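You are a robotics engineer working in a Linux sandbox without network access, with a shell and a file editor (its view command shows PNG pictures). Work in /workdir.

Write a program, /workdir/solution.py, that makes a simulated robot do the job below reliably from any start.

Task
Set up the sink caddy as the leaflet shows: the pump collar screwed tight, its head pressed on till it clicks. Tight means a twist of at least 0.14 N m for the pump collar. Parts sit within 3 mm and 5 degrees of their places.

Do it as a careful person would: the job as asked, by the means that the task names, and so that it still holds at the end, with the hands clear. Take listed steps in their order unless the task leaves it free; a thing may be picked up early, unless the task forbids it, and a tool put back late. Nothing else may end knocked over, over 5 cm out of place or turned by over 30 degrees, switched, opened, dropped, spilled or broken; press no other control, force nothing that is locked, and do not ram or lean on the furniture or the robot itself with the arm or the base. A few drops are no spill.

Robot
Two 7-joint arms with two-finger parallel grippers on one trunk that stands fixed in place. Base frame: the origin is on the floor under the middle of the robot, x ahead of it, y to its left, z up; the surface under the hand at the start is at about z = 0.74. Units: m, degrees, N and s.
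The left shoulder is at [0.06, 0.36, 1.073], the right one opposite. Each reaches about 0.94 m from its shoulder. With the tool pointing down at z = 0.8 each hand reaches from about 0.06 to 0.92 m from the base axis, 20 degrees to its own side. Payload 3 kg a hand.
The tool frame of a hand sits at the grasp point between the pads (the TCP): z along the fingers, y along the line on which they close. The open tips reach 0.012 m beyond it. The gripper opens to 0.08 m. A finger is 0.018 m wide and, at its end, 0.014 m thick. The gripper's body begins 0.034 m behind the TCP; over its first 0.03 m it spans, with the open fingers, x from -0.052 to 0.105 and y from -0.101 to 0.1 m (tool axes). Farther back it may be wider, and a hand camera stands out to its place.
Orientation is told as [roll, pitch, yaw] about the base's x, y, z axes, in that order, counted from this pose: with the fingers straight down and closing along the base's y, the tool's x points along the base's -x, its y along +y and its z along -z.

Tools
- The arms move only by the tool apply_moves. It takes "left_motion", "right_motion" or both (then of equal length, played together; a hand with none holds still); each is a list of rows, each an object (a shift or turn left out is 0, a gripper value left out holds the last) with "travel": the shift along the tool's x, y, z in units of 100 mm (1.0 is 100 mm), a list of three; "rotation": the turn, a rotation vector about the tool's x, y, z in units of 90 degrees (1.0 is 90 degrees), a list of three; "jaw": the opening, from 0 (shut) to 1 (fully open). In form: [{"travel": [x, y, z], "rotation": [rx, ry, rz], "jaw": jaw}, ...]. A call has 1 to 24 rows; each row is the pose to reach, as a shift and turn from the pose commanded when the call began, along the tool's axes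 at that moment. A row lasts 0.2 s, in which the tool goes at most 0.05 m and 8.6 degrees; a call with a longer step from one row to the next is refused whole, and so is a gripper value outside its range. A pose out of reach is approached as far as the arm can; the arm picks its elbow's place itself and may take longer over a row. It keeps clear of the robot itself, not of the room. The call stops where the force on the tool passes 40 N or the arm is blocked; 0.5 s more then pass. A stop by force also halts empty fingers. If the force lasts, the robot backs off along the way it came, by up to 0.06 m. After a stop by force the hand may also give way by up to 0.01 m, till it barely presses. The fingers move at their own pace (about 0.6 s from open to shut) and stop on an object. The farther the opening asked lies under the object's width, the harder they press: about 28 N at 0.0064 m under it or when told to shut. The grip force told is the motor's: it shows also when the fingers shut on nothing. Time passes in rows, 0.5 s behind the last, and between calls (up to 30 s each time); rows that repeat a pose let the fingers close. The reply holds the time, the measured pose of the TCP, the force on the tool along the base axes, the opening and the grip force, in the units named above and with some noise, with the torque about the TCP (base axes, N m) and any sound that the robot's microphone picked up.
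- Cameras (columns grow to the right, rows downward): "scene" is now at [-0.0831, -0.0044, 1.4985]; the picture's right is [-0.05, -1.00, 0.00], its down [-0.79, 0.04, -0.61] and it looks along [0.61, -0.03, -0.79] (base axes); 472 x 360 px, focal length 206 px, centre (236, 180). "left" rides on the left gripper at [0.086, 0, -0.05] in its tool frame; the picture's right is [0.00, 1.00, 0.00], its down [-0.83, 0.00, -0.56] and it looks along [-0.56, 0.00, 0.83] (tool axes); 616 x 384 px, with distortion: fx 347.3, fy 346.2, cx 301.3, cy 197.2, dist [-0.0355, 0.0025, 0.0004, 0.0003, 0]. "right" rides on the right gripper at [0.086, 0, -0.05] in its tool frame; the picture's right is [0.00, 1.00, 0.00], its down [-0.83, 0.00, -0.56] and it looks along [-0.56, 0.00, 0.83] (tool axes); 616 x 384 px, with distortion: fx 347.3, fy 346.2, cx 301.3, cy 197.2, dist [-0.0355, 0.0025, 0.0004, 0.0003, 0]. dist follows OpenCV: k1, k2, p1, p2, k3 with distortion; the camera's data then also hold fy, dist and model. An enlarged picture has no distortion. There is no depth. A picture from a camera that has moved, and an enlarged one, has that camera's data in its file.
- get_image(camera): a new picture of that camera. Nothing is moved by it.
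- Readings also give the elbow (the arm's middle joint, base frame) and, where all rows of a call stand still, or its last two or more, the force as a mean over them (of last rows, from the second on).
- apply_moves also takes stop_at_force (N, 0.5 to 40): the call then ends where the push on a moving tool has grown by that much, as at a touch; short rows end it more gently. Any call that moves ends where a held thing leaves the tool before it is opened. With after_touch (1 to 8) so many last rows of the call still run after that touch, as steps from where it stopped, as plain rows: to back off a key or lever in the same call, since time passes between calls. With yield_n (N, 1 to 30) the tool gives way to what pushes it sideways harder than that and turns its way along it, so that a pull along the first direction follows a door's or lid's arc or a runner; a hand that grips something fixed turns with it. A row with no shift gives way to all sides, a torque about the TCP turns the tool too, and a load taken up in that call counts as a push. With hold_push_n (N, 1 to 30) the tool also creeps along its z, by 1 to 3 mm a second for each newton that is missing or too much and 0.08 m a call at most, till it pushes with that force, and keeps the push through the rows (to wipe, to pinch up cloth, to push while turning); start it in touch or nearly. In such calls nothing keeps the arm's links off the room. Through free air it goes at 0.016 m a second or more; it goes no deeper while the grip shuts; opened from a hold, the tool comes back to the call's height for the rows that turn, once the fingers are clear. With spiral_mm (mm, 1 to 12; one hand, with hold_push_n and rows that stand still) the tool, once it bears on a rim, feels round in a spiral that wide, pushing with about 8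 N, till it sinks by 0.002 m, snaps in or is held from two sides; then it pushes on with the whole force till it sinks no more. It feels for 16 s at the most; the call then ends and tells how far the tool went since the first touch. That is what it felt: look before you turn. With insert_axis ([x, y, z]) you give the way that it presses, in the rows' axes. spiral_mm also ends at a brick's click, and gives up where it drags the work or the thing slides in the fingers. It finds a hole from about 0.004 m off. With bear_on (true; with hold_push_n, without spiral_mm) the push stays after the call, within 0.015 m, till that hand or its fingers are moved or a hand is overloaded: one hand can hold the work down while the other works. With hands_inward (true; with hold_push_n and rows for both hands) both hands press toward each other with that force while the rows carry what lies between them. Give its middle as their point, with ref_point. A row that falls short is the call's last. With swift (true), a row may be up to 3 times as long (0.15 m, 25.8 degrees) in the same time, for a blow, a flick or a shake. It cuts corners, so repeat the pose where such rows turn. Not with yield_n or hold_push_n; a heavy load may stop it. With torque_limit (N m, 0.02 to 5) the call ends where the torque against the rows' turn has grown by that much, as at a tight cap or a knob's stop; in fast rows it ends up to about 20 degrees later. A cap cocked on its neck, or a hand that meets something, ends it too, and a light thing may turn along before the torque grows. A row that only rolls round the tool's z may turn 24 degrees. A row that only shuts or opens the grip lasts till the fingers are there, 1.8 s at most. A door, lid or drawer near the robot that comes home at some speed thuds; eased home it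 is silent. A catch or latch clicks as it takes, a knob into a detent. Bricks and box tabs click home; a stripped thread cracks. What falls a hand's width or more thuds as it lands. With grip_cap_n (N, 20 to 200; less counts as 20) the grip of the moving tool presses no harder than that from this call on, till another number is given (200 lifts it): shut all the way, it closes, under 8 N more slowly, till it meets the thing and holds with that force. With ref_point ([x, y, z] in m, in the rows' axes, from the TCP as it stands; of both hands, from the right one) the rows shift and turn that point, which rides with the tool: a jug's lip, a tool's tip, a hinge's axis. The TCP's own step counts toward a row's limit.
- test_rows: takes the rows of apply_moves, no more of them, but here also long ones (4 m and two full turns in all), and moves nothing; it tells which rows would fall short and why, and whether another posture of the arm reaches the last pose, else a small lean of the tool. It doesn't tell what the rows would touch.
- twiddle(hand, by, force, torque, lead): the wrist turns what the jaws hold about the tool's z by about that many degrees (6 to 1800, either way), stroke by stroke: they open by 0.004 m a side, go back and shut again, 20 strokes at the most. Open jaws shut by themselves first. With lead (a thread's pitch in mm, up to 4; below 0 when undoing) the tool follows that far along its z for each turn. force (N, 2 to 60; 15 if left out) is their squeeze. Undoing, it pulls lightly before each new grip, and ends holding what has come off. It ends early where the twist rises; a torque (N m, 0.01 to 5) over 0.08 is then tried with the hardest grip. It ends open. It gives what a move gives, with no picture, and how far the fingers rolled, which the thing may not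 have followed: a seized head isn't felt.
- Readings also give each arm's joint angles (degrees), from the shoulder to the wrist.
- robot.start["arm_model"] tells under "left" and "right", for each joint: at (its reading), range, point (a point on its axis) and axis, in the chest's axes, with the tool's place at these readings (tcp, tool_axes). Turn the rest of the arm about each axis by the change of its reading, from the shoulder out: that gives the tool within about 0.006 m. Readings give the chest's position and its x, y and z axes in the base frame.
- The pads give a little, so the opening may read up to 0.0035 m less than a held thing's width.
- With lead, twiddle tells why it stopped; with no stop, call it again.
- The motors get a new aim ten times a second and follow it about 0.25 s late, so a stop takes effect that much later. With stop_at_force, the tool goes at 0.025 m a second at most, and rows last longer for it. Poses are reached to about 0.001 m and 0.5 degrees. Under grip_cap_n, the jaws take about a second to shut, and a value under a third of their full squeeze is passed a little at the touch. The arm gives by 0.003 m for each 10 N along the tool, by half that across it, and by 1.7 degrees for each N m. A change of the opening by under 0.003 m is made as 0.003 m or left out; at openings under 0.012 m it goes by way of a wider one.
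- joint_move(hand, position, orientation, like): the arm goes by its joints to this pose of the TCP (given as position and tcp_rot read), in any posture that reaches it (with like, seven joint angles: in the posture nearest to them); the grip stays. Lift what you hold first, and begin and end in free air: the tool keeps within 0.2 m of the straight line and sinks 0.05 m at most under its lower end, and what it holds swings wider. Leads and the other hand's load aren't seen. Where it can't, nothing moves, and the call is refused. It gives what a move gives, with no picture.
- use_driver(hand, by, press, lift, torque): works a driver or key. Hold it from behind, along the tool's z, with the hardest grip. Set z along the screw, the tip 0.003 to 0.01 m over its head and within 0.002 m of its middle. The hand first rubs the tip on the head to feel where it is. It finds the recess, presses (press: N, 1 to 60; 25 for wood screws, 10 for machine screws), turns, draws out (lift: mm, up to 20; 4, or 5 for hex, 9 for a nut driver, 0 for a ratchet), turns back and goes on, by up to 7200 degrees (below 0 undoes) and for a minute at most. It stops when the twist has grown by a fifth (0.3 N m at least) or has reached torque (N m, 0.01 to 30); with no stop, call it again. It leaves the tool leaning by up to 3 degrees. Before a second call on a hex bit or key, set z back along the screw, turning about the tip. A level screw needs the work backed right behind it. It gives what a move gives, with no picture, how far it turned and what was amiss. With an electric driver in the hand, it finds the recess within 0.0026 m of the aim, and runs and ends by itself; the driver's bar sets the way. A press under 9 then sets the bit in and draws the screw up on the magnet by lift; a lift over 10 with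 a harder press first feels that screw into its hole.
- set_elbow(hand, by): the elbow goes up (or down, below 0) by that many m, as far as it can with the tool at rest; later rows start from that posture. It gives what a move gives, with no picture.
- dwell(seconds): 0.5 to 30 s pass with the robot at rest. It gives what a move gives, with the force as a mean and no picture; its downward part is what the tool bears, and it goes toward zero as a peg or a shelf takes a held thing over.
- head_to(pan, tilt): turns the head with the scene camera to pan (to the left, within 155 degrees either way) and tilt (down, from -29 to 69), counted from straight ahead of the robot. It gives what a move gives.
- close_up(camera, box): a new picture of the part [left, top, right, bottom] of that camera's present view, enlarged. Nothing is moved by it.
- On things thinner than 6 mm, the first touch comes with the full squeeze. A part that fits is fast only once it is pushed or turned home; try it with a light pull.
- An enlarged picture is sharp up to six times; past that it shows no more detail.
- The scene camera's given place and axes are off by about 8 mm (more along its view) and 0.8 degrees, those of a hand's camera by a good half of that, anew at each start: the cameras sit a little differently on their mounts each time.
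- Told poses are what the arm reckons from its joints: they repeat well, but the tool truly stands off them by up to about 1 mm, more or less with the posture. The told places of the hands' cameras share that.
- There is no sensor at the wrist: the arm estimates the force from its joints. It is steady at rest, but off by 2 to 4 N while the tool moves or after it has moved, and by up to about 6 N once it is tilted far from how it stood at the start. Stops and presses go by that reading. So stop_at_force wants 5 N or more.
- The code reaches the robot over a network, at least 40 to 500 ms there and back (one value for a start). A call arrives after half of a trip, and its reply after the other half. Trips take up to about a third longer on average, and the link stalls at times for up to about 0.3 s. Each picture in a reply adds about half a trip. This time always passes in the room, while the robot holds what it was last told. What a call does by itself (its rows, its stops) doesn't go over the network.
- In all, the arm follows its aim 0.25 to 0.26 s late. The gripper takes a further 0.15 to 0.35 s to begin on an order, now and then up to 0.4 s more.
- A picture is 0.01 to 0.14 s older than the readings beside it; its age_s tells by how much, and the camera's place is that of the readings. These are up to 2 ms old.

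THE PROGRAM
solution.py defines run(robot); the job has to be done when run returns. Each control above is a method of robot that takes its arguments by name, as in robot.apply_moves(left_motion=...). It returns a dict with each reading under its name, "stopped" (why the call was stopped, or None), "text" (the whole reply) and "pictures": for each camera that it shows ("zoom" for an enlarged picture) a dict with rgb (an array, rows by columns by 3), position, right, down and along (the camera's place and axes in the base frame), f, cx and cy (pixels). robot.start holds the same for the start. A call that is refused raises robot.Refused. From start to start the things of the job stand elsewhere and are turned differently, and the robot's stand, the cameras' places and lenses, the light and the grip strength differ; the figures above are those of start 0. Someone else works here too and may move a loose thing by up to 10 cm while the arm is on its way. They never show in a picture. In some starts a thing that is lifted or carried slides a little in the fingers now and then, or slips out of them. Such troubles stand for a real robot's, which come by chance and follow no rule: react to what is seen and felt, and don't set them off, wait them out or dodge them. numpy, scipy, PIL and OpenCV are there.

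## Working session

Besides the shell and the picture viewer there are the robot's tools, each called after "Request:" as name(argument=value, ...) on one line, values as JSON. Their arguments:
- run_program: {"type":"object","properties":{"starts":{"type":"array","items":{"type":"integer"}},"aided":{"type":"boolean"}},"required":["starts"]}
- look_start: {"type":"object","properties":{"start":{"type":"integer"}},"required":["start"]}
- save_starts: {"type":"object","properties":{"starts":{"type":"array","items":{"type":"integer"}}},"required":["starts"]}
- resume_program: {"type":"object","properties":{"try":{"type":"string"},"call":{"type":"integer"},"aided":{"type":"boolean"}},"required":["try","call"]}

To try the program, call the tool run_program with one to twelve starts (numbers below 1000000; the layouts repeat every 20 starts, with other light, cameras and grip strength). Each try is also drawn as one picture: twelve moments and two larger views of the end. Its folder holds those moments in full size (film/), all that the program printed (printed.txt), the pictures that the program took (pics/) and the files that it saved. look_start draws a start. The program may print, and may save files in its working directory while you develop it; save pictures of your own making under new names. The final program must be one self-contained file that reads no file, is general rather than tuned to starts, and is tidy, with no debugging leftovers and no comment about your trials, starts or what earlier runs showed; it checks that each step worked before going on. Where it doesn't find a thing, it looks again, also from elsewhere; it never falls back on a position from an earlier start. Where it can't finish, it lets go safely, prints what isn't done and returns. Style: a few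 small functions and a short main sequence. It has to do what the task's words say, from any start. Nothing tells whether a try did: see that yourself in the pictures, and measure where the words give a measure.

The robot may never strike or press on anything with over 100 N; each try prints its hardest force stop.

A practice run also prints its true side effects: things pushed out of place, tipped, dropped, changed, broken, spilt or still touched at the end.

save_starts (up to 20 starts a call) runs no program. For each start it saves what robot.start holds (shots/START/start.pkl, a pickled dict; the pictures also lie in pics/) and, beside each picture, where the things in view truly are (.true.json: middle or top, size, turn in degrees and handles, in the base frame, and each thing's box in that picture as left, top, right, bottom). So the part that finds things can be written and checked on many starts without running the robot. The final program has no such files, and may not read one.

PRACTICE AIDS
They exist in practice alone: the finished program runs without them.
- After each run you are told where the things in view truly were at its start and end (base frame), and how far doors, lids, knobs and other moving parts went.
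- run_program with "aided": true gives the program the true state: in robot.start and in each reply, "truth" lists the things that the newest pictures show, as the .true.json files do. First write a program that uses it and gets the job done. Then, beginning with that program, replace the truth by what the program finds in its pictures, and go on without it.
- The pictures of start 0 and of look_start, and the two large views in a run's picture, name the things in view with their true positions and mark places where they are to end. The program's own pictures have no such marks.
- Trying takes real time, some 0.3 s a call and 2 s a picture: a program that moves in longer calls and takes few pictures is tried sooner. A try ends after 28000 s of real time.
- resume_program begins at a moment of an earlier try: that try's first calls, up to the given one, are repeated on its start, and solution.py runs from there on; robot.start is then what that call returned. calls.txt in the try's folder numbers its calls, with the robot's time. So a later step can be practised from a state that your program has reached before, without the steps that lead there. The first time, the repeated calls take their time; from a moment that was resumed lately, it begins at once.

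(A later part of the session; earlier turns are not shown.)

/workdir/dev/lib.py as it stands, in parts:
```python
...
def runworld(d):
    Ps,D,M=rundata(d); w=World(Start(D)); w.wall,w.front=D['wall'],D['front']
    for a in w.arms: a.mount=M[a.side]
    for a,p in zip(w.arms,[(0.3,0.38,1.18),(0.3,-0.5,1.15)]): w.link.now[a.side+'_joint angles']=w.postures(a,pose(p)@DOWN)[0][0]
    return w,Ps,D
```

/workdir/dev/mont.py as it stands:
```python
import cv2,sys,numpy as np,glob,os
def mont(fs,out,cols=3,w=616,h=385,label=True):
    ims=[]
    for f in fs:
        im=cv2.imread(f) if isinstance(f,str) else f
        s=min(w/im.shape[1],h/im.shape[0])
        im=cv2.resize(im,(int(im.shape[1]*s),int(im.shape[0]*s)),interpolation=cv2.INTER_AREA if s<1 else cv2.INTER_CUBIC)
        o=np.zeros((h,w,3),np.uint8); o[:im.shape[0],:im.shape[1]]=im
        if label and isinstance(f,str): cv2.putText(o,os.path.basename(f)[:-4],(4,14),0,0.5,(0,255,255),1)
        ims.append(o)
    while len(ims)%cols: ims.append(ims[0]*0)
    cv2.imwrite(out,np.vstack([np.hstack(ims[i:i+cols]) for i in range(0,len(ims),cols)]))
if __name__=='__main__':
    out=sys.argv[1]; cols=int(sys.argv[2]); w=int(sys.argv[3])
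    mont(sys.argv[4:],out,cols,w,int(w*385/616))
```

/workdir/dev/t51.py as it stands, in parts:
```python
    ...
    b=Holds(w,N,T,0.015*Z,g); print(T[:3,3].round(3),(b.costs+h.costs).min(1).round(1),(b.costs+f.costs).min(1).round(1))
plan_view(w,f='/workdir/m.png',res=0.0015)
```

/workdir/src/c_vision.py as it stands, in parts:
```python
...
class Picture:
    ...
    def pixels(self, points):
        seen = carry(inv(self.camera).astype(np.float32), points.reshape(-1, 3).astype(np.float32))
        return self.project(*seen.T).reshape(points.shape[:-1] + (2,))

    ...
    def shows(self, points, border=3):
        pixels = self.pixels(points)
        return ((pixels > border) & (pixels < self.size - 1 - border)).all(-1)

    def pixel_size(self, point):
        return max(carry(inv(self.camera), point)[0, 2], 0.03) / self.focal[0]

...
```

```bash
cd /workdir && sed -n '15,60p' runs/025_start55/log.txt | grep -n "rail" | cut -c1-170; grep -n "rail" runs/025_start55/log.txt | head -60 | cut -c1-170; ls runs/025_start55 | head -5; ls runs/025_start55/o*.jpg | wc -l
```

```text
32: 100.6 #56   fit rail 0-14 0.12 d [0.3, -0.6, 0.1] [-0.4, -1.6, -0.2] at [0.8667, 0.2374, 0.7644] lean 99.0
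33: 100.6 #56   fit rail 0-14 0.08 d [0.7, 0.7, 0.3] [-0.4, -1.5, 0.8] at [0.8366, 0.2327, 0.7731] lean 101.7
34: 100.6 #56   fit rail 0-14 0.10 d [-0.8, -0.2, 0.6] [0.3, -1.7, -0.1] at [0.5963, -0.1679, 0.8253] lean 1.7
35: 100.6 #56   fit rail 0-14 0.08 d [-0.6, 0.3, -0.0] [0.0, -0.0, -0.3] at [0.5956, -0.1676, 0.8253] lean 0.0
36: 100.6 #56   fit rail 0-14 0.09 d [-0.1, -0.1, 0.7] [0.4, 0.1, -0.1] at [0.5996, -0.168, 0.8253] lean 2.4
37: 100.6 #56   fit rail 0-14 0.08 d [-0.0, -0.4, -0.0] [-0.0, 0.0, 0.7] at [0.5996, -0.1684, 0.8253] lean 0.0
38: 100.6 #56   fit rail 0-14 0.10 d [1.6, -0.5, -0.6] [0.1, 0.6, -0.0] at [0.596, -0.1679, 0.824] lean 1.6
39: 100.6 #56   fit rail 0-14 0.10 d [-0.8, 0.2, 0.0] [0.0, -0.0, -0.1] at [0.5951, -0.1678, 0.824] lean 0.0
40: 100.6 #56   fit rail 0-14 0.49 d [0.2, -0.7, -0.7] [-0.1, 0.1, -0.0] at [0.6049, 0.2799, 0.8217] lean 0.2
41: 100.6 #56   fit rail 0-14 0.48 d [-0.0, 0.1, -0.0] [-0.0, -0.0, 0.1] at [0.6049, 0.28, 0.8217] lean 0.0
42: 100.6 #56   find rail 0.48 [0.6049, 0.28, 0.8217] lean 0
1:   0.0 #0 STOCK ['board', 'bottle', 'brush', 'caddy', 'collar', 'cup', 'grid', 'head', 'leaflet', 'rail', 'scourer']
46: 100.6 #56   fit rail 0-14 0.12 d [0.3, -0.6, 0.1] [-0.4, -1.6, -0.2] at [0.8667, 0.2374, 0.7644] lean 99.0
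47: 100.6 #56   fit rail 0-14 0.08 d [0.7, 0.7, 0.3] [-0.4, -1.5, 0.8] at [0.8366, 0.2327, 0.7731] lean 101.7
48: 100.6 #56   fit rail 0-14 0.10 d [-0.8, -0.2, 0.6] [0.3, -1.7, -0.1] at [0.5963, -0.1679, 0.8253] lean 1.7
49: 100.6 #56   fit rail 0-14 0.08 d [-0.6, 0.3, -0.0] [0.0, -0.0, -0.3] at [0.5956, -0.1676, 0.8253] lean 0.0
50: 100.6 #56   fit rail 0-14 0.09 d [-0.1, -0.1, 0.7] [0.4, 0.1, -0.1] at [0.5996, -0.168, 0.8253] lean 2.4
51: 100.6 #56   fit rail 0-14 0.08 d [-0.0, -0.4, -0.0] [-0.0, 0.0, 0.7] at [0.5996, -0.1684, 0.8253] lean 0.0
52: 100.6 #56   fit rail 0-14 0.10 d [1.6, -0.5, -0.6] [0.1, 0.6, -0.0] at [0.596, -0.1679, 0.824] lean 1.6
53: 100.6 #56   fit rail 0-14 0.10 d [-0.8, 0.2, 0.0] [0.0, -0.0, -0.1] at [0.5951, -0.1678, 0.824] lean 0.0
54: 100.6 #56   fit rail 0-14 0.49 d [0.2, -0.7, -0.7] [-0.1, 0.1, -0.0] at [0.6049, 0.2799, 0.8217] lean 0.2
55: 100.6 #56   fit rail 0-14 0.48 d [-0.0, 0.1, -0.0] [-0.0, -0.0, 0.1] at [0.6049, 0.28, 0.8217] lean 0.0
56: 100.6 #56   find rail 0.48 [0.6049, 0.28, 0.8217] lean 0
130: 171.3 #82 SURE rail
135: 187.5 #92   fit rail 27-30 0.61 d [0.3, 0.2, 0.2] [-0.1, -0.2, -0.1] at [0.6052, 0.2801, 0.8219] lean 0.2
136: 187.5 #92   fit rail 27-30 0.61 d [-0.2, -0.0, 0.0] [-0.0, -0.0, 0.0] at [0.6051, 0.2801, 0.8219] lean 0.0
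233: 416.7 #220   fit rail 69-75 0.48 d [-0.2, 0.1, -0.2] [0.3, 0.1, 0.1] at [0.6048, 0.2802, 0.8217] lean 0.3
234: 416.7 #220   fit rail 69-75 0.48 d [0.1, -0.1, -0.1] [0.0, -0.0, -0.1] at [0.605, 0.2801, 0.8216] lean 0.0
577:1205.2 #647   fit rail 213-219 0.29 d [-0.3, 0.7, 0.7] [-0.1, 1.3, -0.2] at [0.6048, 0.2808, 0.8226] lean 1.3
578:1205.2 #647   fit rail 213-219 0.24 d [1.3, 0.4, 0.0] [-0.0, 0.0, -0.6] at [0.6061, 0.2812, 0.8226] lean 0.0
597:1257.9 #671   fit rail 213-225 0.17 d [0.7, -0.7, -0.0] [0.0, 1.1, -1.4] at [0.9102, 0.2522, 0.7756] lean 112.2
598:1257.9 #671   fit rail 213-225 0.15 d [-0.0, -0.7, -0.2] [-0.8, -0.1, -0.1] at [0.8647, 0.2551, 0.7593] lean 103.1
599:1257.9 #671   fit rail 213-225 0.23 d [0.9, 0.1, -0.6] [-1.1, 0.5, -0.2] at [0.9042, 0.2989, 0.7846] lean 90.0
600:1257.9 #671   fit rail 213-225 0.09 d [0.9, 0.7, -0.1] [-0.3, 0.5, 0.0] at [0.5982, -0.1673, 0.8252] lean 0.6
601:1257.9 #671   fit rail 213-225 0.09 d [-0.3, -0.1, 0.0] [-0.0, 0.0, -0.1] at [0.598, -0.1675, 0.8252] lean 0.0
602:1257.9 #671   fit rail 213-225 0.12 d [0.5, 0.6, 0.2] [-0.1, 0.7, -0.0] at [0.6006, -0.1677, 0.8255] lean 2.9
603:1257.9 #671   fit rail 213-225 0.09 d [-0.3, 0.2, 0.0] [0.0, 0.0, -0.7] at [0.6003, -0.1675, 0.8255] lean 0.0
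604:1257.9 #671   fit rail 213-225 0.10 d [0.1, 0.3, 0.1] [0.3, -1.0, 0.1] at [0.5947, -0.1675, 0.8254] lean 3.2
605:1257.9 #671   fit rail 213-225 0.09 d [0.5, 0.7, -0.0] [0.0, -0.0, 0.7] at [0.5953, -0.1668, 0.8254] lean 0.0
606:1257.9 #671   fit rail 213-225 0.30 d [-0.3, -0.1, 1.3] [0.0, 1.1, 0.0] at [0.6044, 0.2805, 0.8236] lean 1.1
607:1257.9 #671   fit rail 213-225 0.26 d [0.4, 0.1, 0.0] [-0.0, 0.0, -0.3] at [0.6048, 0.2806, 0.8236] lean 0.0
608:1257.9 #671   fit rail 213-225 0.30 d [-0.6, 0.3, 1.5] [0.1, 1.0, 0.1] at [0.6045, 0.2804, 0.8234] lean 1.0
609:1257.9 #671   fit rail 213-225 0.26 d [0.3, 0.3, -0.0] [-0.0, 0.0, -0.0] at [0.6048, 0.2807, 0.8234] lean 0.0
610:1257.9 #671   find rail 0.17 [0.9102, 0.2522, 0.7756] lean 112
622:1296.2 #679 SURE rail
628:1311.0 #690   fit rail 230-233 0.19 d [0.3, -1.5, 0.5] [0.8, -0.3, 2.3] at [0.9104, 0.2507, 0.776] lean 112.2
629:1311.0 #690   fit rail 213-233 0.18 d [0.4, 1.6, -0.6] [-0.1, -0.2, -2.3] at [0.9081, 0.2691, 0.8055] lean 106.2
630:1311.0 #690   fit rail 213-233 0.15 d [2.1, -0.5, -0.0] [0.4, -1.2, 0.7] at [0.8684, 0.254, 0.7647] lean 108.6
631:1311.0 #690   fit rail 213-233 0.13 d [0.6, -1.8, -0.0] [0.1, -0.3, -1.2] at [0.8835, 0.2536, 0.7489] lean 92.2
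632:1311.0 #690   fit rail 213-233 0.17 d [0.2, -0.2, -0.3] [-0.0, 0.1, -0.0] at [0.9106, 0.2505, 0.7758] lean 112.3
633:1311.0 #690   find rail 0.18 [0.9081, 0.2691, 0.8055] lean 106
636:1336.4 #698   fit rail 234-237 0.10 d [-0.7, -0.8, 0.0] [0.2, -0.7, -0.7] at [0.9073, 0.2683, 0.8055] lean 106.1
637:1336.4 #698   fit rail 213-237 0.14 d [-0.5, 1.0, -0.4] [-0.3, -0.9, -1.3] at [0.8637, 0.2529, 0.769] lean 111.8
638:1336.4 #698   fit rail 213-237 0.14 d [0.3, 0.1, 1.2] [0.3, 0.1, -0.6] at [0.8966, 0.251, 0.7873] lean 103.2
639:1336.4 #698   fit rail 213-237 0.16 d [0.6, 0.2, -0.1] [1.6, -0.1, 1.3] at [0.8849, 0.2596, 0.7553] lean 101.0
640:1336.4 #698   fit rail 213-237 0.14 d [0.7, 0.1, 0.6] [-0.2, 0.6, -0.4] at [0.9081, 0.2684, 0.8062] lean 106.2
641:1336.4 #698   find rail 0.14 [0.8637, 0.2529, 0.769] lean 112
644:1363.6 #706   fit rail 238-241 0.15 d [0.1, -1.9, -0.7] [0.3, 0.3, -0.5] at [0.8639, 0.251, 0.7683] lean 112.2
645:1363.6 #706   fit rail 213-241 0.17 d [0.1, 0.8, -1.8] [-1.3, 0.6, -0.3] at [0.8903, 0.2691, 0.7491] lean 90.2
646:1363.6 #706   fit rail 213-241 0.12 d [0.7, -1.0, -0.5] [-0.7, 0.8, -1.6] at [0.53, 0.2484, 0.7652] lean 91.2
647:1363.6 #706   fit rail 213-241 0.15 d [-0.2, -0.0, -1.0] [0.8, 0.0, -0.8] at [0.5117, 0.3061, 0.7841] lean 91.4
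648:1363.6 #706   fit rail 213-241 0.15 d [-0.0, -0.5, -0.9] [-0.3, 0.2, -1.2] at [0.8638, 0.2505, 0.7674] lean 112.0
649:1363.6 #706   find rail 0.17 [0.8903, 0.2691, 0.7491] lean 90
650:1363.6 #706 TROUBLE the rail was not found
712:1504.4 #782 STOCK ['rail']
725:1546.4 #805   fit rail 265-271 0.16 d [0.6, -0.3, 0.1] [0.8, -0.1, 1.4] at [0.8909, 0.2688, 0.7492] lean 90.9
735:1574.8 #816   fit rail 265-274 0.17 d [0.1, 1.1, 0.0] [-0.1, 0.5, 0.9] at [0.8901, 0.312, 0.7824] lean 96.8
736:1574.8 #816   fit rail 265-274 0.17 d [-1.2, 0.6, -0.4] [-0.3, -0.4, -1.0] at [0.8793, 0.237, 0.7521] lean 85.6
737:1574.8 #816   fit rail 265-274 0.18 d [-0.9, -0.6, -0.3] [-1.0, 0.2, 0.9] at [0.8962, 0.2348, 0.7818] lean 90.0
738:1574.8 #816   fit rail 265-274 0.07 d [0.3, -0.1, -0.0] [0.5, 0.5, -0.1] at [0.598, -0.1679, 0.8252] lean 0.7
739:1574.8 #816   fit rail 265-274 0.07 d [0.1, -0.3, 0.0] [0.0, 0.0, -0.3] at [0.5981, -0.1682, 0.8252] lean 0.0
calls.txt
data.pkl
film
film.png
log.txt
456
```

```bash
cd /workdir && sed -n '831,839p;872,903p;945,972p' runs/025_start50/log.txt | cut -c1-190 | grep -v "joint"
```

```text
1875.2 #935 PLAN rail left w 8 tilt 0/0 insert  2s
1879.1 #936     apply l 1 jaw  p [0.3001, 0.3802, 1.1797] F [0.6, -0.4, 0.7] w 0.0208 0.1  
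1883.1 #939   fit rail 305-305 0.56 d [-0.3, -0.0, 0.0] [-0.2, 0.3, 0.1] at [0.6046, 0.33, 0.822] lean 0.3
1884.6 #940     apply l 2   p [0.6051, 0.3311, 0.9373] F [-0.4, 0.2, 2.2] w 0.0208 0.1  
1887.3 #941     apply l 2  {'stop_at_force': 8} p [0.6045, 0.3299, 0.8874] F [-1.5, 0.6, 2.0] w 0.0208 0.0  
1888.8 #942     apply l 1 jaw  p [0.6044, 0.33, 0.8874] F [-1.5, 0.8, 2.1] w 0.007 26.9  
1891.9 #944     apply l 5   p [0.6048, 0.3301, 0.9532] F [-0.6, 0.4, -1.5] w 0.0 20.4  the held thing left the tool 
1893.6 #945 TROUBLE the rail slipped out of the fingers
1964.9 #982   find rail 0.28 [0.6055, 0.3309, 0.824] lean 0
1964.9 #982 SURE rail
1990.0 #989   fit rail 316-318 0.34 d [-2.3, 0.2, 0.7] [-0.4, 0.3, -0.2] at [0.6032, 0.3311, 0.8247] lean 0.5
1990.0 #989   fit rail 316-318 0.33 d [0.4, 0.0, 0.0] [-0.0, 0.0, 0.3] at [0.6036, 0.3311, 0.8247] lean 0.0
1990.0 #989   fit rail 306-318 0.16 d [-0.4, 1.4, -0.1] [-0.2, -0.3, -0.4] at [0.8218, 0.3126, 0.765] lean 106.0
1990.0 #989   fit rail 306-318 0.30 d [-0.7, -0.3, 1.2] [0.3, 0.7, -0.9] at [0.6029, 0.3308, 0.8259] lean 0.8
1990.0 #989   fit rail 306-318 0.29 d [0.4, 0.3, 0.2] [0.0, 0.0, -0.3] at [0.6032, 0.3311, 0.8261] lean 0.0
1990.0 #989   find rail 0.29 [0.6032, 0.3311, 0.8261] lean 0
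2008.2 #997   fit rail 319-322 0.34 d [-0.4, -0.7, -0.1] [-0.2, 1.5, 1.0] at [0.6029, 0.3304, 0.826] lean 1.5
2008.2 #997   fit rail 319-322 0.34 d [-0.2, 0.1, 0.2] [0.0, -0.0, 0.2] at [0.6027, 0.3305, 0.8261] lean 0.0
2008.2 #997   fit rail 306-322 0.16 d [0.4, 0.6, -0.4] [-0.2, -1.4, -0.9] at [0.8233, 0.3151, 0.7677] lean 100.5
2008.2 #997   fit rail 306-322 0.13 d [0.7, 0.1, -0.2] [1.4, -0.8, 1.6] at [0.841, 0.2763, 0.7568] lean 94.6
2008.2 #997   fit rail 306-322 0.31 d [-0.2, 0.1, 1.0] [-0.4, -0.6, -0.3] at [0.6025, 0.3306, 0.8271] lean 0.8
2008.2 #997   fit rail 306-322 0.31 d [-0.4, -0.1, -0.1] [-0.0, -0.0, 0.1] at [0.6021, 0.3305, 0.8271] lean 0.0
2008.2 #997   find rail 0.31 [0.6021, 0.3305, 0.8271] lean 0
2029.9 #1003   fit rail 323-324 0.35 d [0.8, 1.6, 0.9] [0.4, -0.5, 0.3] at [0.6029, 0.3322, 0.828] lean 0.6
2029.9 #1003   fit rail 323-324 0.33 d [-0.4, 0.6, 0.0] [0.0, -0.0, 0.0] at [0.6024, 0.3328, 0.828] lean 0.0
2029.9 #1003   fit rail 306-324 0.15 d [0.1, -0.6, -0.4] [0.5, -0.3, -0.8] at [0.8232, 0.3138, 0.7704] lean 104.3
2029.9 #1003   fit rail 306-324 0.13 d [-1.0, -0.3, -0.5] [1.4, -0.0, 0.4] at [0.8479, 0.2789, 0.7558] lean 92.6
2029.9 #1003   fit rail 306-324 0.15 d [-2.7, -2.2, 0.2] [1.6, -0.2, 1.2] at [0.8807, 0.2782, 0.7654] lean 94.0
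2029.9 #1003   fit rail 306-324 0.32 d [0.3, -2.0, 0.8] [-0.5, -0.6, -0.4] at [0.6028, 0.3308, 0.8288] lean 0.8
2029.9 #1003   fit rail 306-324 0.31 d [-0.6, -0.3, -0.1] [-0.0, -0.0, 0.1] at [0.6022, 0.3304, 0.8287] lean 0.0
2029.9 #1003   find rail 0.31 [0.6022, 0.3304, 0.8287] lean 0
2029.9 #1003 TROUBLE the rail was not found
2045.7 #1004 STOCK done
2147.2 #1047   fit rail 335-337 0.37 d [-2.2, -1.0, 0.0] [-0.0, 0.0, -0.1] at [0.6001, 0.3296, 0.8303] lean 0.0
2147.2 #1047   fit rail 335-337 0.12 d [-0.9, -0.0, -0.2] [-0.9, 0.3, -0.1] at [0.7891, 0.3972, 0.7598] lean 94.1
2147.2 #1047   fit rail 335-337 0.14 d [0.0, 0.0, -0.0] [-1.0, 0.6, -0.2] at [0.7684, 0.4269, 0.7706] lean 87.9
2147.2 #1047   fit rail 335-337 0.19 d [0.2, -0.6, -0.1] [-0.7, 1.2, 1.2] at [0.6593, 0.3717, 0.8065] lean 115.8
2147.2 #1047   fit rail 335-337 0.43 d [-0.0, 0.0, 0.3] [0.0, -0.0, 0.0] at [0.6022, 0.3307, 0.8306] lean 2.2
2147.2 #1047   fit rail 335-337 0.37 d [-2.3, -1.1, -0.0] [-0.0, 0.0, -0.1] at [0.6, 0.3296, 0.8306] lean 0.0
2147.2 #1047   find rail 0.43 [0.6022, 0.3307, 0.8306] lean 2
2154.8 #1048 STOCK done
2154.8 #1048 PLAN rail left w 8 tilt 2/0 insert  2s
2157.9 #1049     apply l 1 jaw  p [0.3003, 0.3799, 1.1802] F [0.5, 1.6, 0.1] w 0.0211 0.1  
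2162.0 #1052   fit rail 338-338 0.39 d [0.2, 0.3, -0.0] [0.1, 0.4, -0.0] at [0.6024, 0.331, 0.8306] lean 1.8
2162.0 #1052   fit rail 338-338 0.20 d [0.2, -0.2, 0.0] [0.1, -1.6, 1.0] at [0.5381, 0.3258, 0.7644] lean 88.1
2162.0 #1052   fit rail 338-338 0.27 d [0.6, -0.2, 0.1] [-0.3, 0.5, 0.1] at [0.6655, 0.3202, 0.7798] lean 96.1
2162.0 #1052   fit rail 338-338 0.26 d [-0.0, -0.4, 0.1] [-1.1, 0.4, 0.5] at [0.6651, 0.339, 0.7763] lean 77.8
2162.0 #1052   fit rail 338-338 0.50 d [0.2, 0.0, 0.0] [0.1, 1.8, -0.1] at [0.6026, 0.3311, 0.8306] lean 0.2
2162.0 #1052   fit rail 338-338 0.50 d [0.1, -0.1, -0.0] [0.0, 0.0, -0.0] at [0.6027, 0.3309, 0.8306] lean 0.0
2162.0 #1052   find rail 0.27 [0.6655, 0.3202, 0.7798] lean 96
2164.3 #1053     apply l 2   p [0.5984, 0.331, 0.9459] F [1.0, -1.1, 1.7] w 0.0211 0.0  
2167.0 #1054     apply l 2  {'stop_at_force': 8} p [0.6, 0.3311, 0.8959] F [-0.9, 0.6, 1.8] w 0.0211 0.0  
2168.3 #1055     apply l 1 jaw  p [0.6, 0.3311, 0.896] F [-0.6, 0.6, 1.7] w 0.0068 26.4  
2171.7 #1057     apply l 5   p [0.6005, 0.331, 0.9715] F [-1.0, 1.3, -0.5] w 0.0068 26.6  
2172.8 #1059   fit rail 339-339 0.49 d [0.1, -0.2, -1.0] [-2.9, 0.2, 0.5] at [0.6029, 0.3306, 0.9047] lean 3.2
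2172.8 #1059   fit rail 339-339 0.65 d [0.1, 0.2, -0.6] [0.6, 0.4, 0.7] at [0.6035, 0.3399, 0.8875] lean 6.9
2172.8 #1059   fit rail 339-339 0.38 d [-0.1, 0.3, -0.1] [-1.3, 0.2, 0.6] at [0.6039, 0.3112, 0.8676] lean 2.0
2177.2 #1061 TROUBLE the rail slipped out of the fingers
```

```bash
cd /workdir && sed -n '819,862p' runs/025_start58/log.txt | cut -c1-200; sed -n '676,685p' runs/025_start58/log.txt | cut -c1-200; grep -n "heard\|stop" runs/025_start58/log.txt | sed -n '1,200p' | grep heard | cut -c1-200 | tail
```

```text
1626.4 #905 PLAN rail right w 8 tilt 15/15 insert  2s
1630.1 #906     apply r 1 jaw  p [0.2998, -0.4999, 1.1502] F [0.3, 0.6, -3.8] w 0.021 0.0  
1632.5 #907     joint r 0   p [0.6463, -0.2661, 1.1872] F [-0.6, -0.9, 1.0] w 0.021 0.2  
1635.0 #908     joint r 0   p [0.6546, 0.2133, 0.9637] F [1.0, 0.9, -3.0] w 0.021 0.1  
1636.0 #910   fit rail 303-303 0.44 d [1.0, 0.0, -0.0] [0.0, 0.3, -1.4] at [0.6556, 0.2309, 0.831] lean 0.3
1636.0 #910   fit rail 303-303 0.26 d [-0.3, -0.6, 0.1] [-0.2, 3.7, -1.6] at [0.7434, 0.4172, 0.7745] lean 77.6
1636.0 #910   fit rail 303-303 0.31 d [0.3, 0.2, 0.1] [0.7, -2.0, -1.8] at [0.5704, 0.4797, 0.7493] lean 87.5
1636.0 #910   fit rail 303-303 0.23 d [-0.7, 0.1, -0.2] [0.5, -0.3, 2.0] at [0.5701, 0.4462, 0.7608] lean 80.0
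1636.0 #910   fit rail 303-303 0.44 d [0.3, -0.3, 0.0] [-0.0, -0.2, 0.2] at [0.6559, 0.2306, 0.831] lean 0.1
1636.0 #910   fit rail 303-303 0.45 d [0.1, -0.2, 0.0] [-0.0, 0.0, 0.0] at [0.656, 0.2304, 0.831] lean 0.0
1636.0 #910   find rail 0.45 [0.656, 0.2304, 0.831] lean 0
1638.2 #911     apply r 2   p [0.6552, 0.2183, 0.9439] F [0.2, -0.6, -0.5] w 0.021 0.0  
1640.8 #912     apply r 2  {'stop_at_force': 8} p [0.6553, 0.2307, 0.8963] F [2.0, 0.2, -3.0] w 0.021 0.1  
1642.0 #913     apply r 1 jaw  p [0.6556, 0.2306, 0.8963] F [1.6, 0.0, -3.6] w 0.0073 30.7  
1645.3 #915     apply r 5   p [0.6547, 0.2296, 0.9711] F [1.3, 2.3, -1.6] w 0.0073 30.9  
1645.3 #915          off [-1.2, -1.3, -0.1] [-0.3, -0.1, -0.1]
1646.3 #917   fit rail 304-304 0.44 d [-0.1, 0.5, -0.6] [1.0, -0.4, 0.9] at [0.6547, 0.2305, 0.9054] lean 1.1
1646.3 #917   fit rail 304-304 0.49 d [-0.0, -0.0, -0.3] [0.5, -0.5, 0.9] at [0.655, 0.2419, 0.8843] lean 9.6
1646.3 #917   fit rail 304-304 0.48 d [-0.0, 0.0, 0.6] [-0.4, -0.1, 0.8] at [0.6545, 0.2212, 0.8804] lean 3.4
1650.2 #918     joint r 0   p [0.6704, -0.2268, 0.9545] F [2.3, 1.0, -0.9] w 0.0073 31.2  
1655.2 #922     joint l 0   p [0.5333, 0.2029, 1.175] F [0.1, -0.8, -2.4] w 0.0428 0.1  
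1657.2 #923     joint l 0   p [0.6384, -0.0816, 1.0223] F [1.1, 1.5, -1.7] w 0.0428 0.0  
1658.3 #927   fit caddy 305-309 0.83 d [-0.1, 0.2, -0.0] [0.0, 0.0, -0.0] at [0.6203, -0.2291, 0.7569] lean 0.0
1658.3 #927   fit rail 305-309 0.49 d [0.4, -0.3, 0.9] [-0.2, -0.5, 0.2] at [0.6708, -0.2259, 0.8895] lean 1.3
1658.3 #927   fit caddy 305-309 0.80 d [-0.3, 0.2, -0.2] [0.0, -0.0, -0.0] at [0.6201, -0.2291, 0.7568] lean 0.0
1658.3 #927   fit rail 305-309 0.52 d [0.3, 0.7, 1.0] [-0.8, 0.1, 0.3] at [0.6707, -0.2258, 0.888] lean 6.6
1666.0 #928     apply r 2  {'stop_at_force': 10} p [0.6704, -0.2263, 0.914] F [-0.4, -0.9, -2.3] w 0.007 30.7  
1666.8 #929     joint r 0   p [0.6704, -0.2262, 0.9137] F [-0.5, -1.0, -2.2] w 0.007 31.2  
1670.8 #933     joint l 0   p [0.7016, -0.0528, 0.9566] F [0.6, 0.4, -0.9] w 0.0428 0.0  
1675.4 #938     joint l 0   p [0.6338, -0.0546, 0.956] F [0.9, 1.6, -1.2] w 0.0428 0.1  
1676.5 #942   fit caddy 310-317 0.78 d [-0.3, 0.4, -0.6] [0.0, 0.0, -0.0] at [0.62, -0.2288, 0.7563] lean 0.0
1676.5 #942   fit rail 310-317 0.39 d [0.3, 1.4, 0.9] [0.7, -0.1, 0.7] at [0.6704, -0.2252, 0.8496] lean 0.7
1676.5 #942   fit caddy 310-317 0.79 d [-0.2, 0.6, -0.8] [-0.0, 0.0, 0.0] at [0.6201, -0.2285, 0.7561] lean 0.0
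1676.5 #942   fit rail 310-317 0.39 d [0.0, -1.2, 0.6] [-1.4, 1.2, 0.3] at [0.6701, -0.2269, 0.8456] lean 7.7
1676.5 #942   fit caddy 310-317 0.79 d [-0.1, 0.6, -0.8] [-0.0, -0.0, 0.0] at [0.6202, -0.2285, 0.7561] lean 0.0
1676.5 #942   fit rail 310-317 0.45 d [-0.1, -3.2, 0.4] [-0.9, 0.5, 0.5] at [0.6698, -0.2148, 0.8662] lean 3.9
1690.3 #943     joint r 0   p [0.6703, -0.2258, 0.9123] F [0.4, 0.1, -2.0] w 0.007 31.0  
1691.9 #944     apply r 5  {'stop_at_force': 6} p [0.67, -0.2262, 0.9055] F [-0.2, 0.7, -3.0] w 0.0067 30.8  
1692.9 #945     apply r 3  {'stop_at_force': 6} p [0.6702, -0.2265, 0.8941] F [0.4, -0.8, -1.3] w 0.0 23.8  the held thing left the tool 
1694.5 #946 TROUBLE the rail slipped out of the fingers
1694.5 #946 STOCK ['rail']
1696.6 #947     joint l 0   p [0.5386, 0.1906, 1.1182] F [0.2, 1.0, -1.0] w 0.0428 0.1  
1698.7 #948     joint l 0   p [0.3005, 0.3801, 1.18] F [-1.3, -0.2, -2.0] w 0.0428 0.0  
1701.3 #949     joint r 0   p [0.5302, -0.4202, 1.0884] F [0.1, 1.5, -2.8] w 0.0 24.4  
1292.5 #778     apply r 1 jaw  p [0.2998, -0.5004, 1.15] F [-0.6, 0.0, -1.8] w 0.0213 0.1  
1295.0 #779     joint r 0   p [0.6474, -0.2676, 1.1834] F [-1.1, 0.6, -2.4] w 0.0213 0.0  
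1297.3 #780     joint r 0   p [0.654, 0.2131, 0.9539] F [2.2, 0.1, -2.0] w 0.0213 0.0  
1298.4 #782   fit rail 263-263 0.70 d [0.1, 0.4, -0.0] [-0.4, -0.0, -0.0] at [0.6549, 0.2316, 0.8215] lean 0.4
1300.4 #783     apply r 2   p [0.655, 0.2198, 0.9352] F [0.4, -0.9, -1.4] w 0.0213 0.1  
1303.0 #784     apply r 2  {'stop_at_force': 8} p [0.6547, 0.2321, 0.8874] F [0.0, 0.1, -1.3] w 0.0213 0.2  
1304.1 #785     apply r 1 jaw  p [0.6548, 0.232, 0.8873] F [-0.2, -0.2, -1.4] w 0.007 31.0  
1307.3 #787     apply r 5   p [0.654, 0.2315, 0.961] F [1.0, 1.4, -1.1] w 0.0 21.8  the held thing left the tool 
1308.9 #788 TROUBLE the rail slipped out of the fingers
1308.9 #788 STOCK ['rail']
383: 736.8 #408     apply r 24  {'stop_at_force': 28} p [0.6071, -0.1497, 0.9045] F [-0.4, 0.1, 0.0] w 0.0 24.4  the force on the tool changed by as much as was asked {'heard': 'snap'}
942:1925.2 #1041     joint r 0   p [0.5968, -0.2795, 0.9937] F [0.2, 2.0, -3.5] w 0.0 24.1  {'heard': 'thud'}
```

View /workdir/runs/025_start58/film.png

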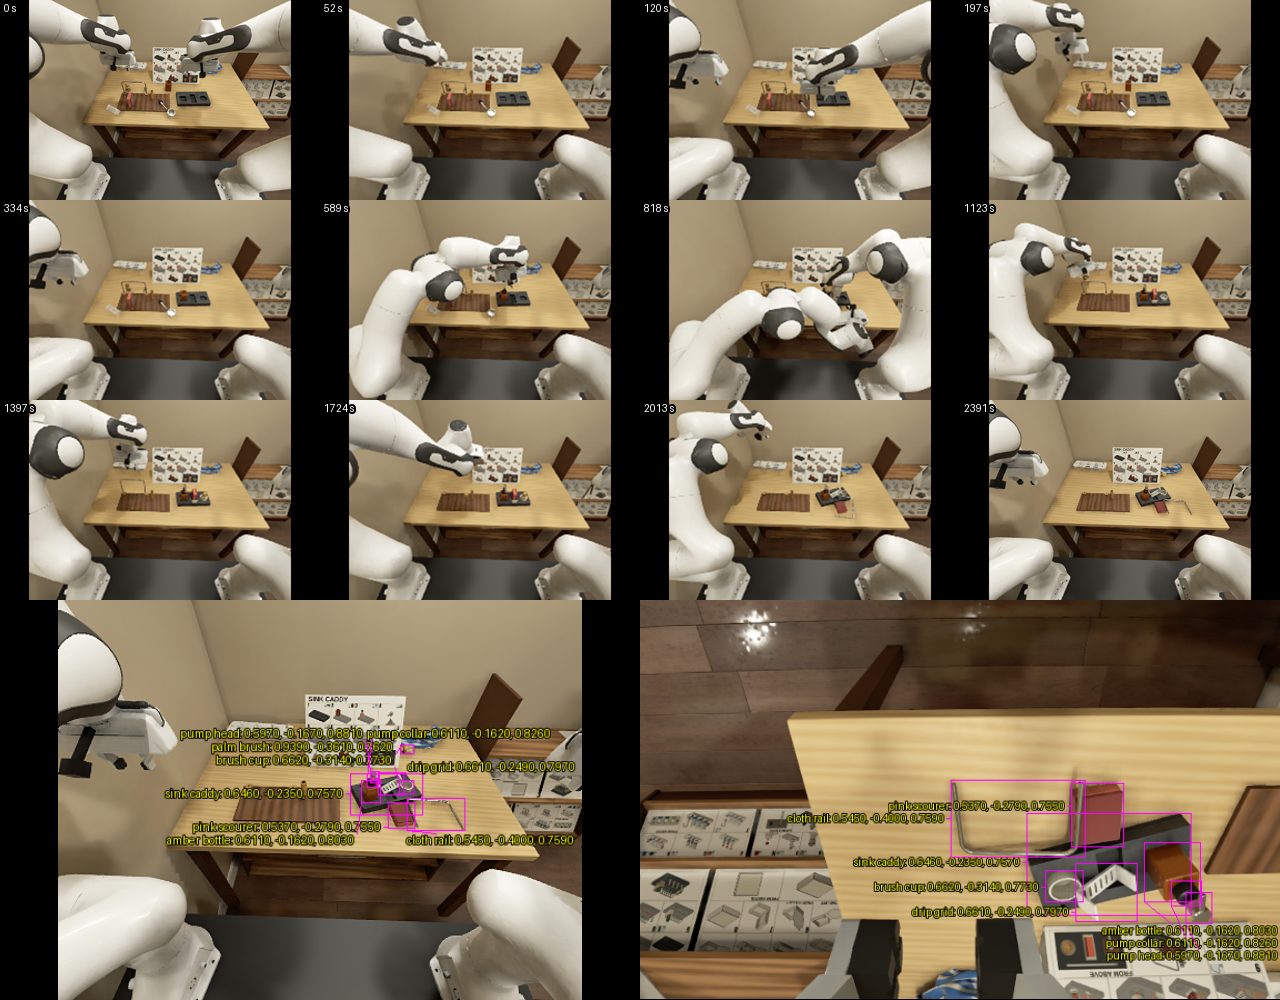

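```bash
cd /workdir/dev && cat slides.py; cat > t52.py <<'EOF'
from lib import *
d=sys.argv[1]; w,Ps,D=runworld(d); a,b=int(sys.argv[2]),int(sys.argv[3]); c=np.array(eval(sys.argv[4]))
ims=[]
for P in Ps:
    if a<=P.data['call']<=b and not P.zoom and P.shows(c[None],40)[0]:
        u=P.pixels(c[None])[0]; r=int(0.14/P.pixel_size(c)); im=np.pad(P.rgb,((400,400),(400,400),(0,0)))[int(u[1])+400-min(r,390):int(u[1])+400+min(r,390),int(u[0])+400-min(r,390):int(u[0])+400+min(r,390)]
        im=cv2.resize(im,(400,400),interpolation=cv2.INTER_CUBIC)[:,:,::-1].copy(); cv2.putText(im,'%d #%d'%(P.no,P.data['call']),(4,16),0,0.5,(0,255,255)); ims.append(im)
ims=ims[:12]; ims+=[0*ims[0]]*(-len(ims)%4)
cv2.imwrite('/workdir/m.png',np.vstack([np.hstack(ims[k:k+4]) for k in range(0,len(ims),4)]))
EOF
python3 t52.py 025_start58 946 1048 "(0.67,-0.226,0.82)"; sed -n '935,944p' ../runs/025_start58/log.txt | cut -c1-150
```

```text
import sys,re,glob,numpy as np
for f in sorted(glob.glob('/workdir/runs/%s*/log.txt'%sys.argv[1])):
    name=None
    for l in open(f):
        m=re.search(r'PLAN (\w+)',l)
        if m: name=m.group(1)
        if 'STOCK [' in l or 'SURE' in l: name=None
        m=re.search(r'fit (\w+) \S+ ([\d.]+) d (\[.*?\]) (\[.*?\])',l)
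        if m and m.group(1)==name:
            d,t=np.array(eval(m.group(3))),np.array(eval(m.group(4)))
            if np.linalg.norm(d)>3.5 or np.linalg.norm(t[:2])>6: print(f.split('/')[-2],l.strip()[:130])
        if 'left the tool' in l or 'thud' in l: print(f.split('/')[-2],l.strip()[:160])
1912.2 #1032     joint r 0   p [0.5187, -0.1438, 1.0851] F [1.7, 0.3, -3.6] w 0.0 23.8  
1914.7 #1035     joint r 0   p [0.5415, -0.1038, 1.1909] F [-1.8, -0.3, -2.9] w 0.0 24.3  
1915.8 #1037   fit caddy 340-346 0.11 d [1.4, 1.4, -0.0] [0.0, 0.0, 1.7] at [0.6214, -0.2273, 0.7563] lean 0.0
1915.8 #1037   fit board 340-346 0.62 d [0.4, -0.6, -0.2] [-0.0, 0.0, -0.1] at [0.585, 0.1502, 0.7884] lean 0.0
1915.8 #1037   fit leaflet 340-346 0.45 d [1.3, 0.6, 0.0] [0.0, 0.0, -0.1] at [0.9177, -0.1069, 0.8731] lean 0.0
1915.8 #1037   fit rail 340-346 0.17 d [-1.1, 0.2, -0.3] [-0.2, -0.9, 0.1] at [0.9098, 0.1868, 0.7941] lean 121.5
1922.3 #1038     joint r 0   p [0.5969, -0.2797, 0.933] F [2.5, 0.9, -2.4] w 0.0 24.6  
1925.2 #1041     joint r 0   p [0.5968, -0.2795, 0.9937] F [0.2, 2.0, -3.5] w 0.0 24.1  {'heard': 'thud'}
1928.2 #1042     joint r 0   p [0.689, -0.2554, 1.0516] F [1.0, 1.1, -3.4] w 0.0 24.3  
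1930.2 #1043     joint r 0   p [0.7347, -0.244, 1.067] F [1.0, 1.0, -2.1] w 0.0 24.1  
```

View /workdir/m.png

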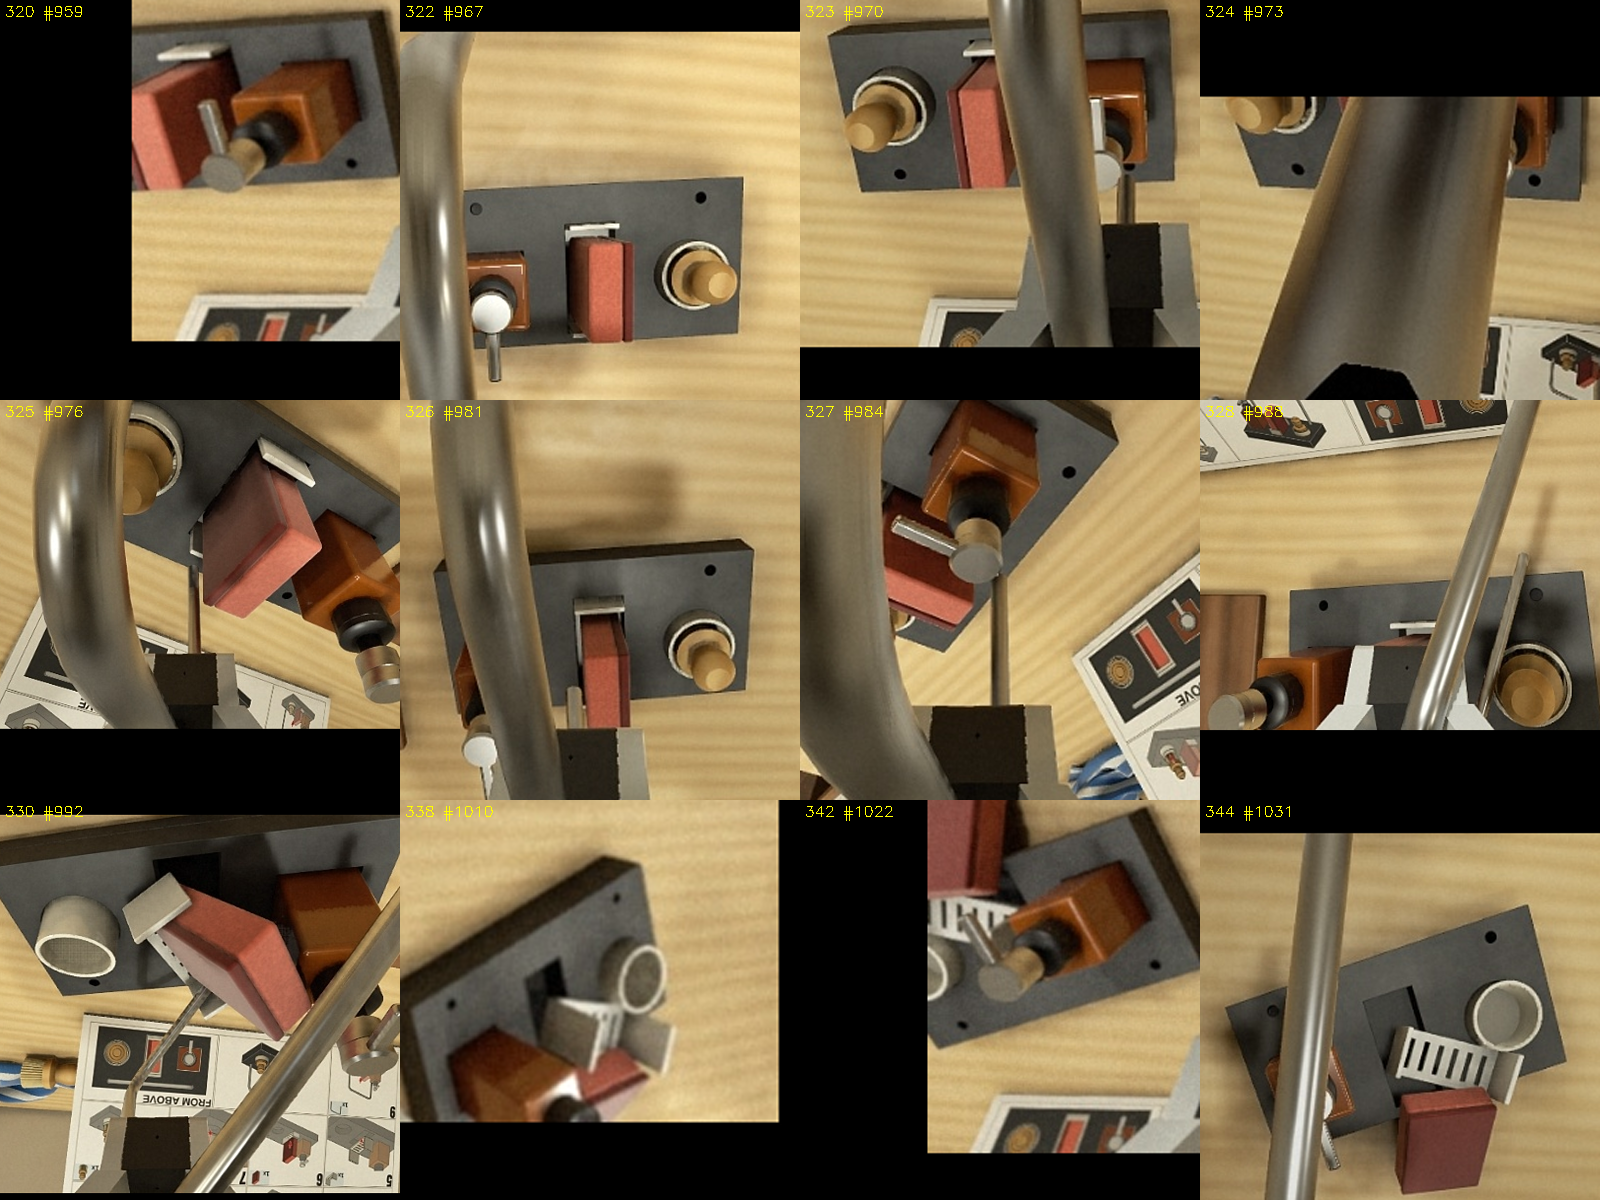

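```bash
cd /workdir && python3 dev/mont.py m.png 3 520 runs/025_start58/o30[3-9].jpg runs/025_start58/o31[0-7].jpg
```

```text
(no output)
```

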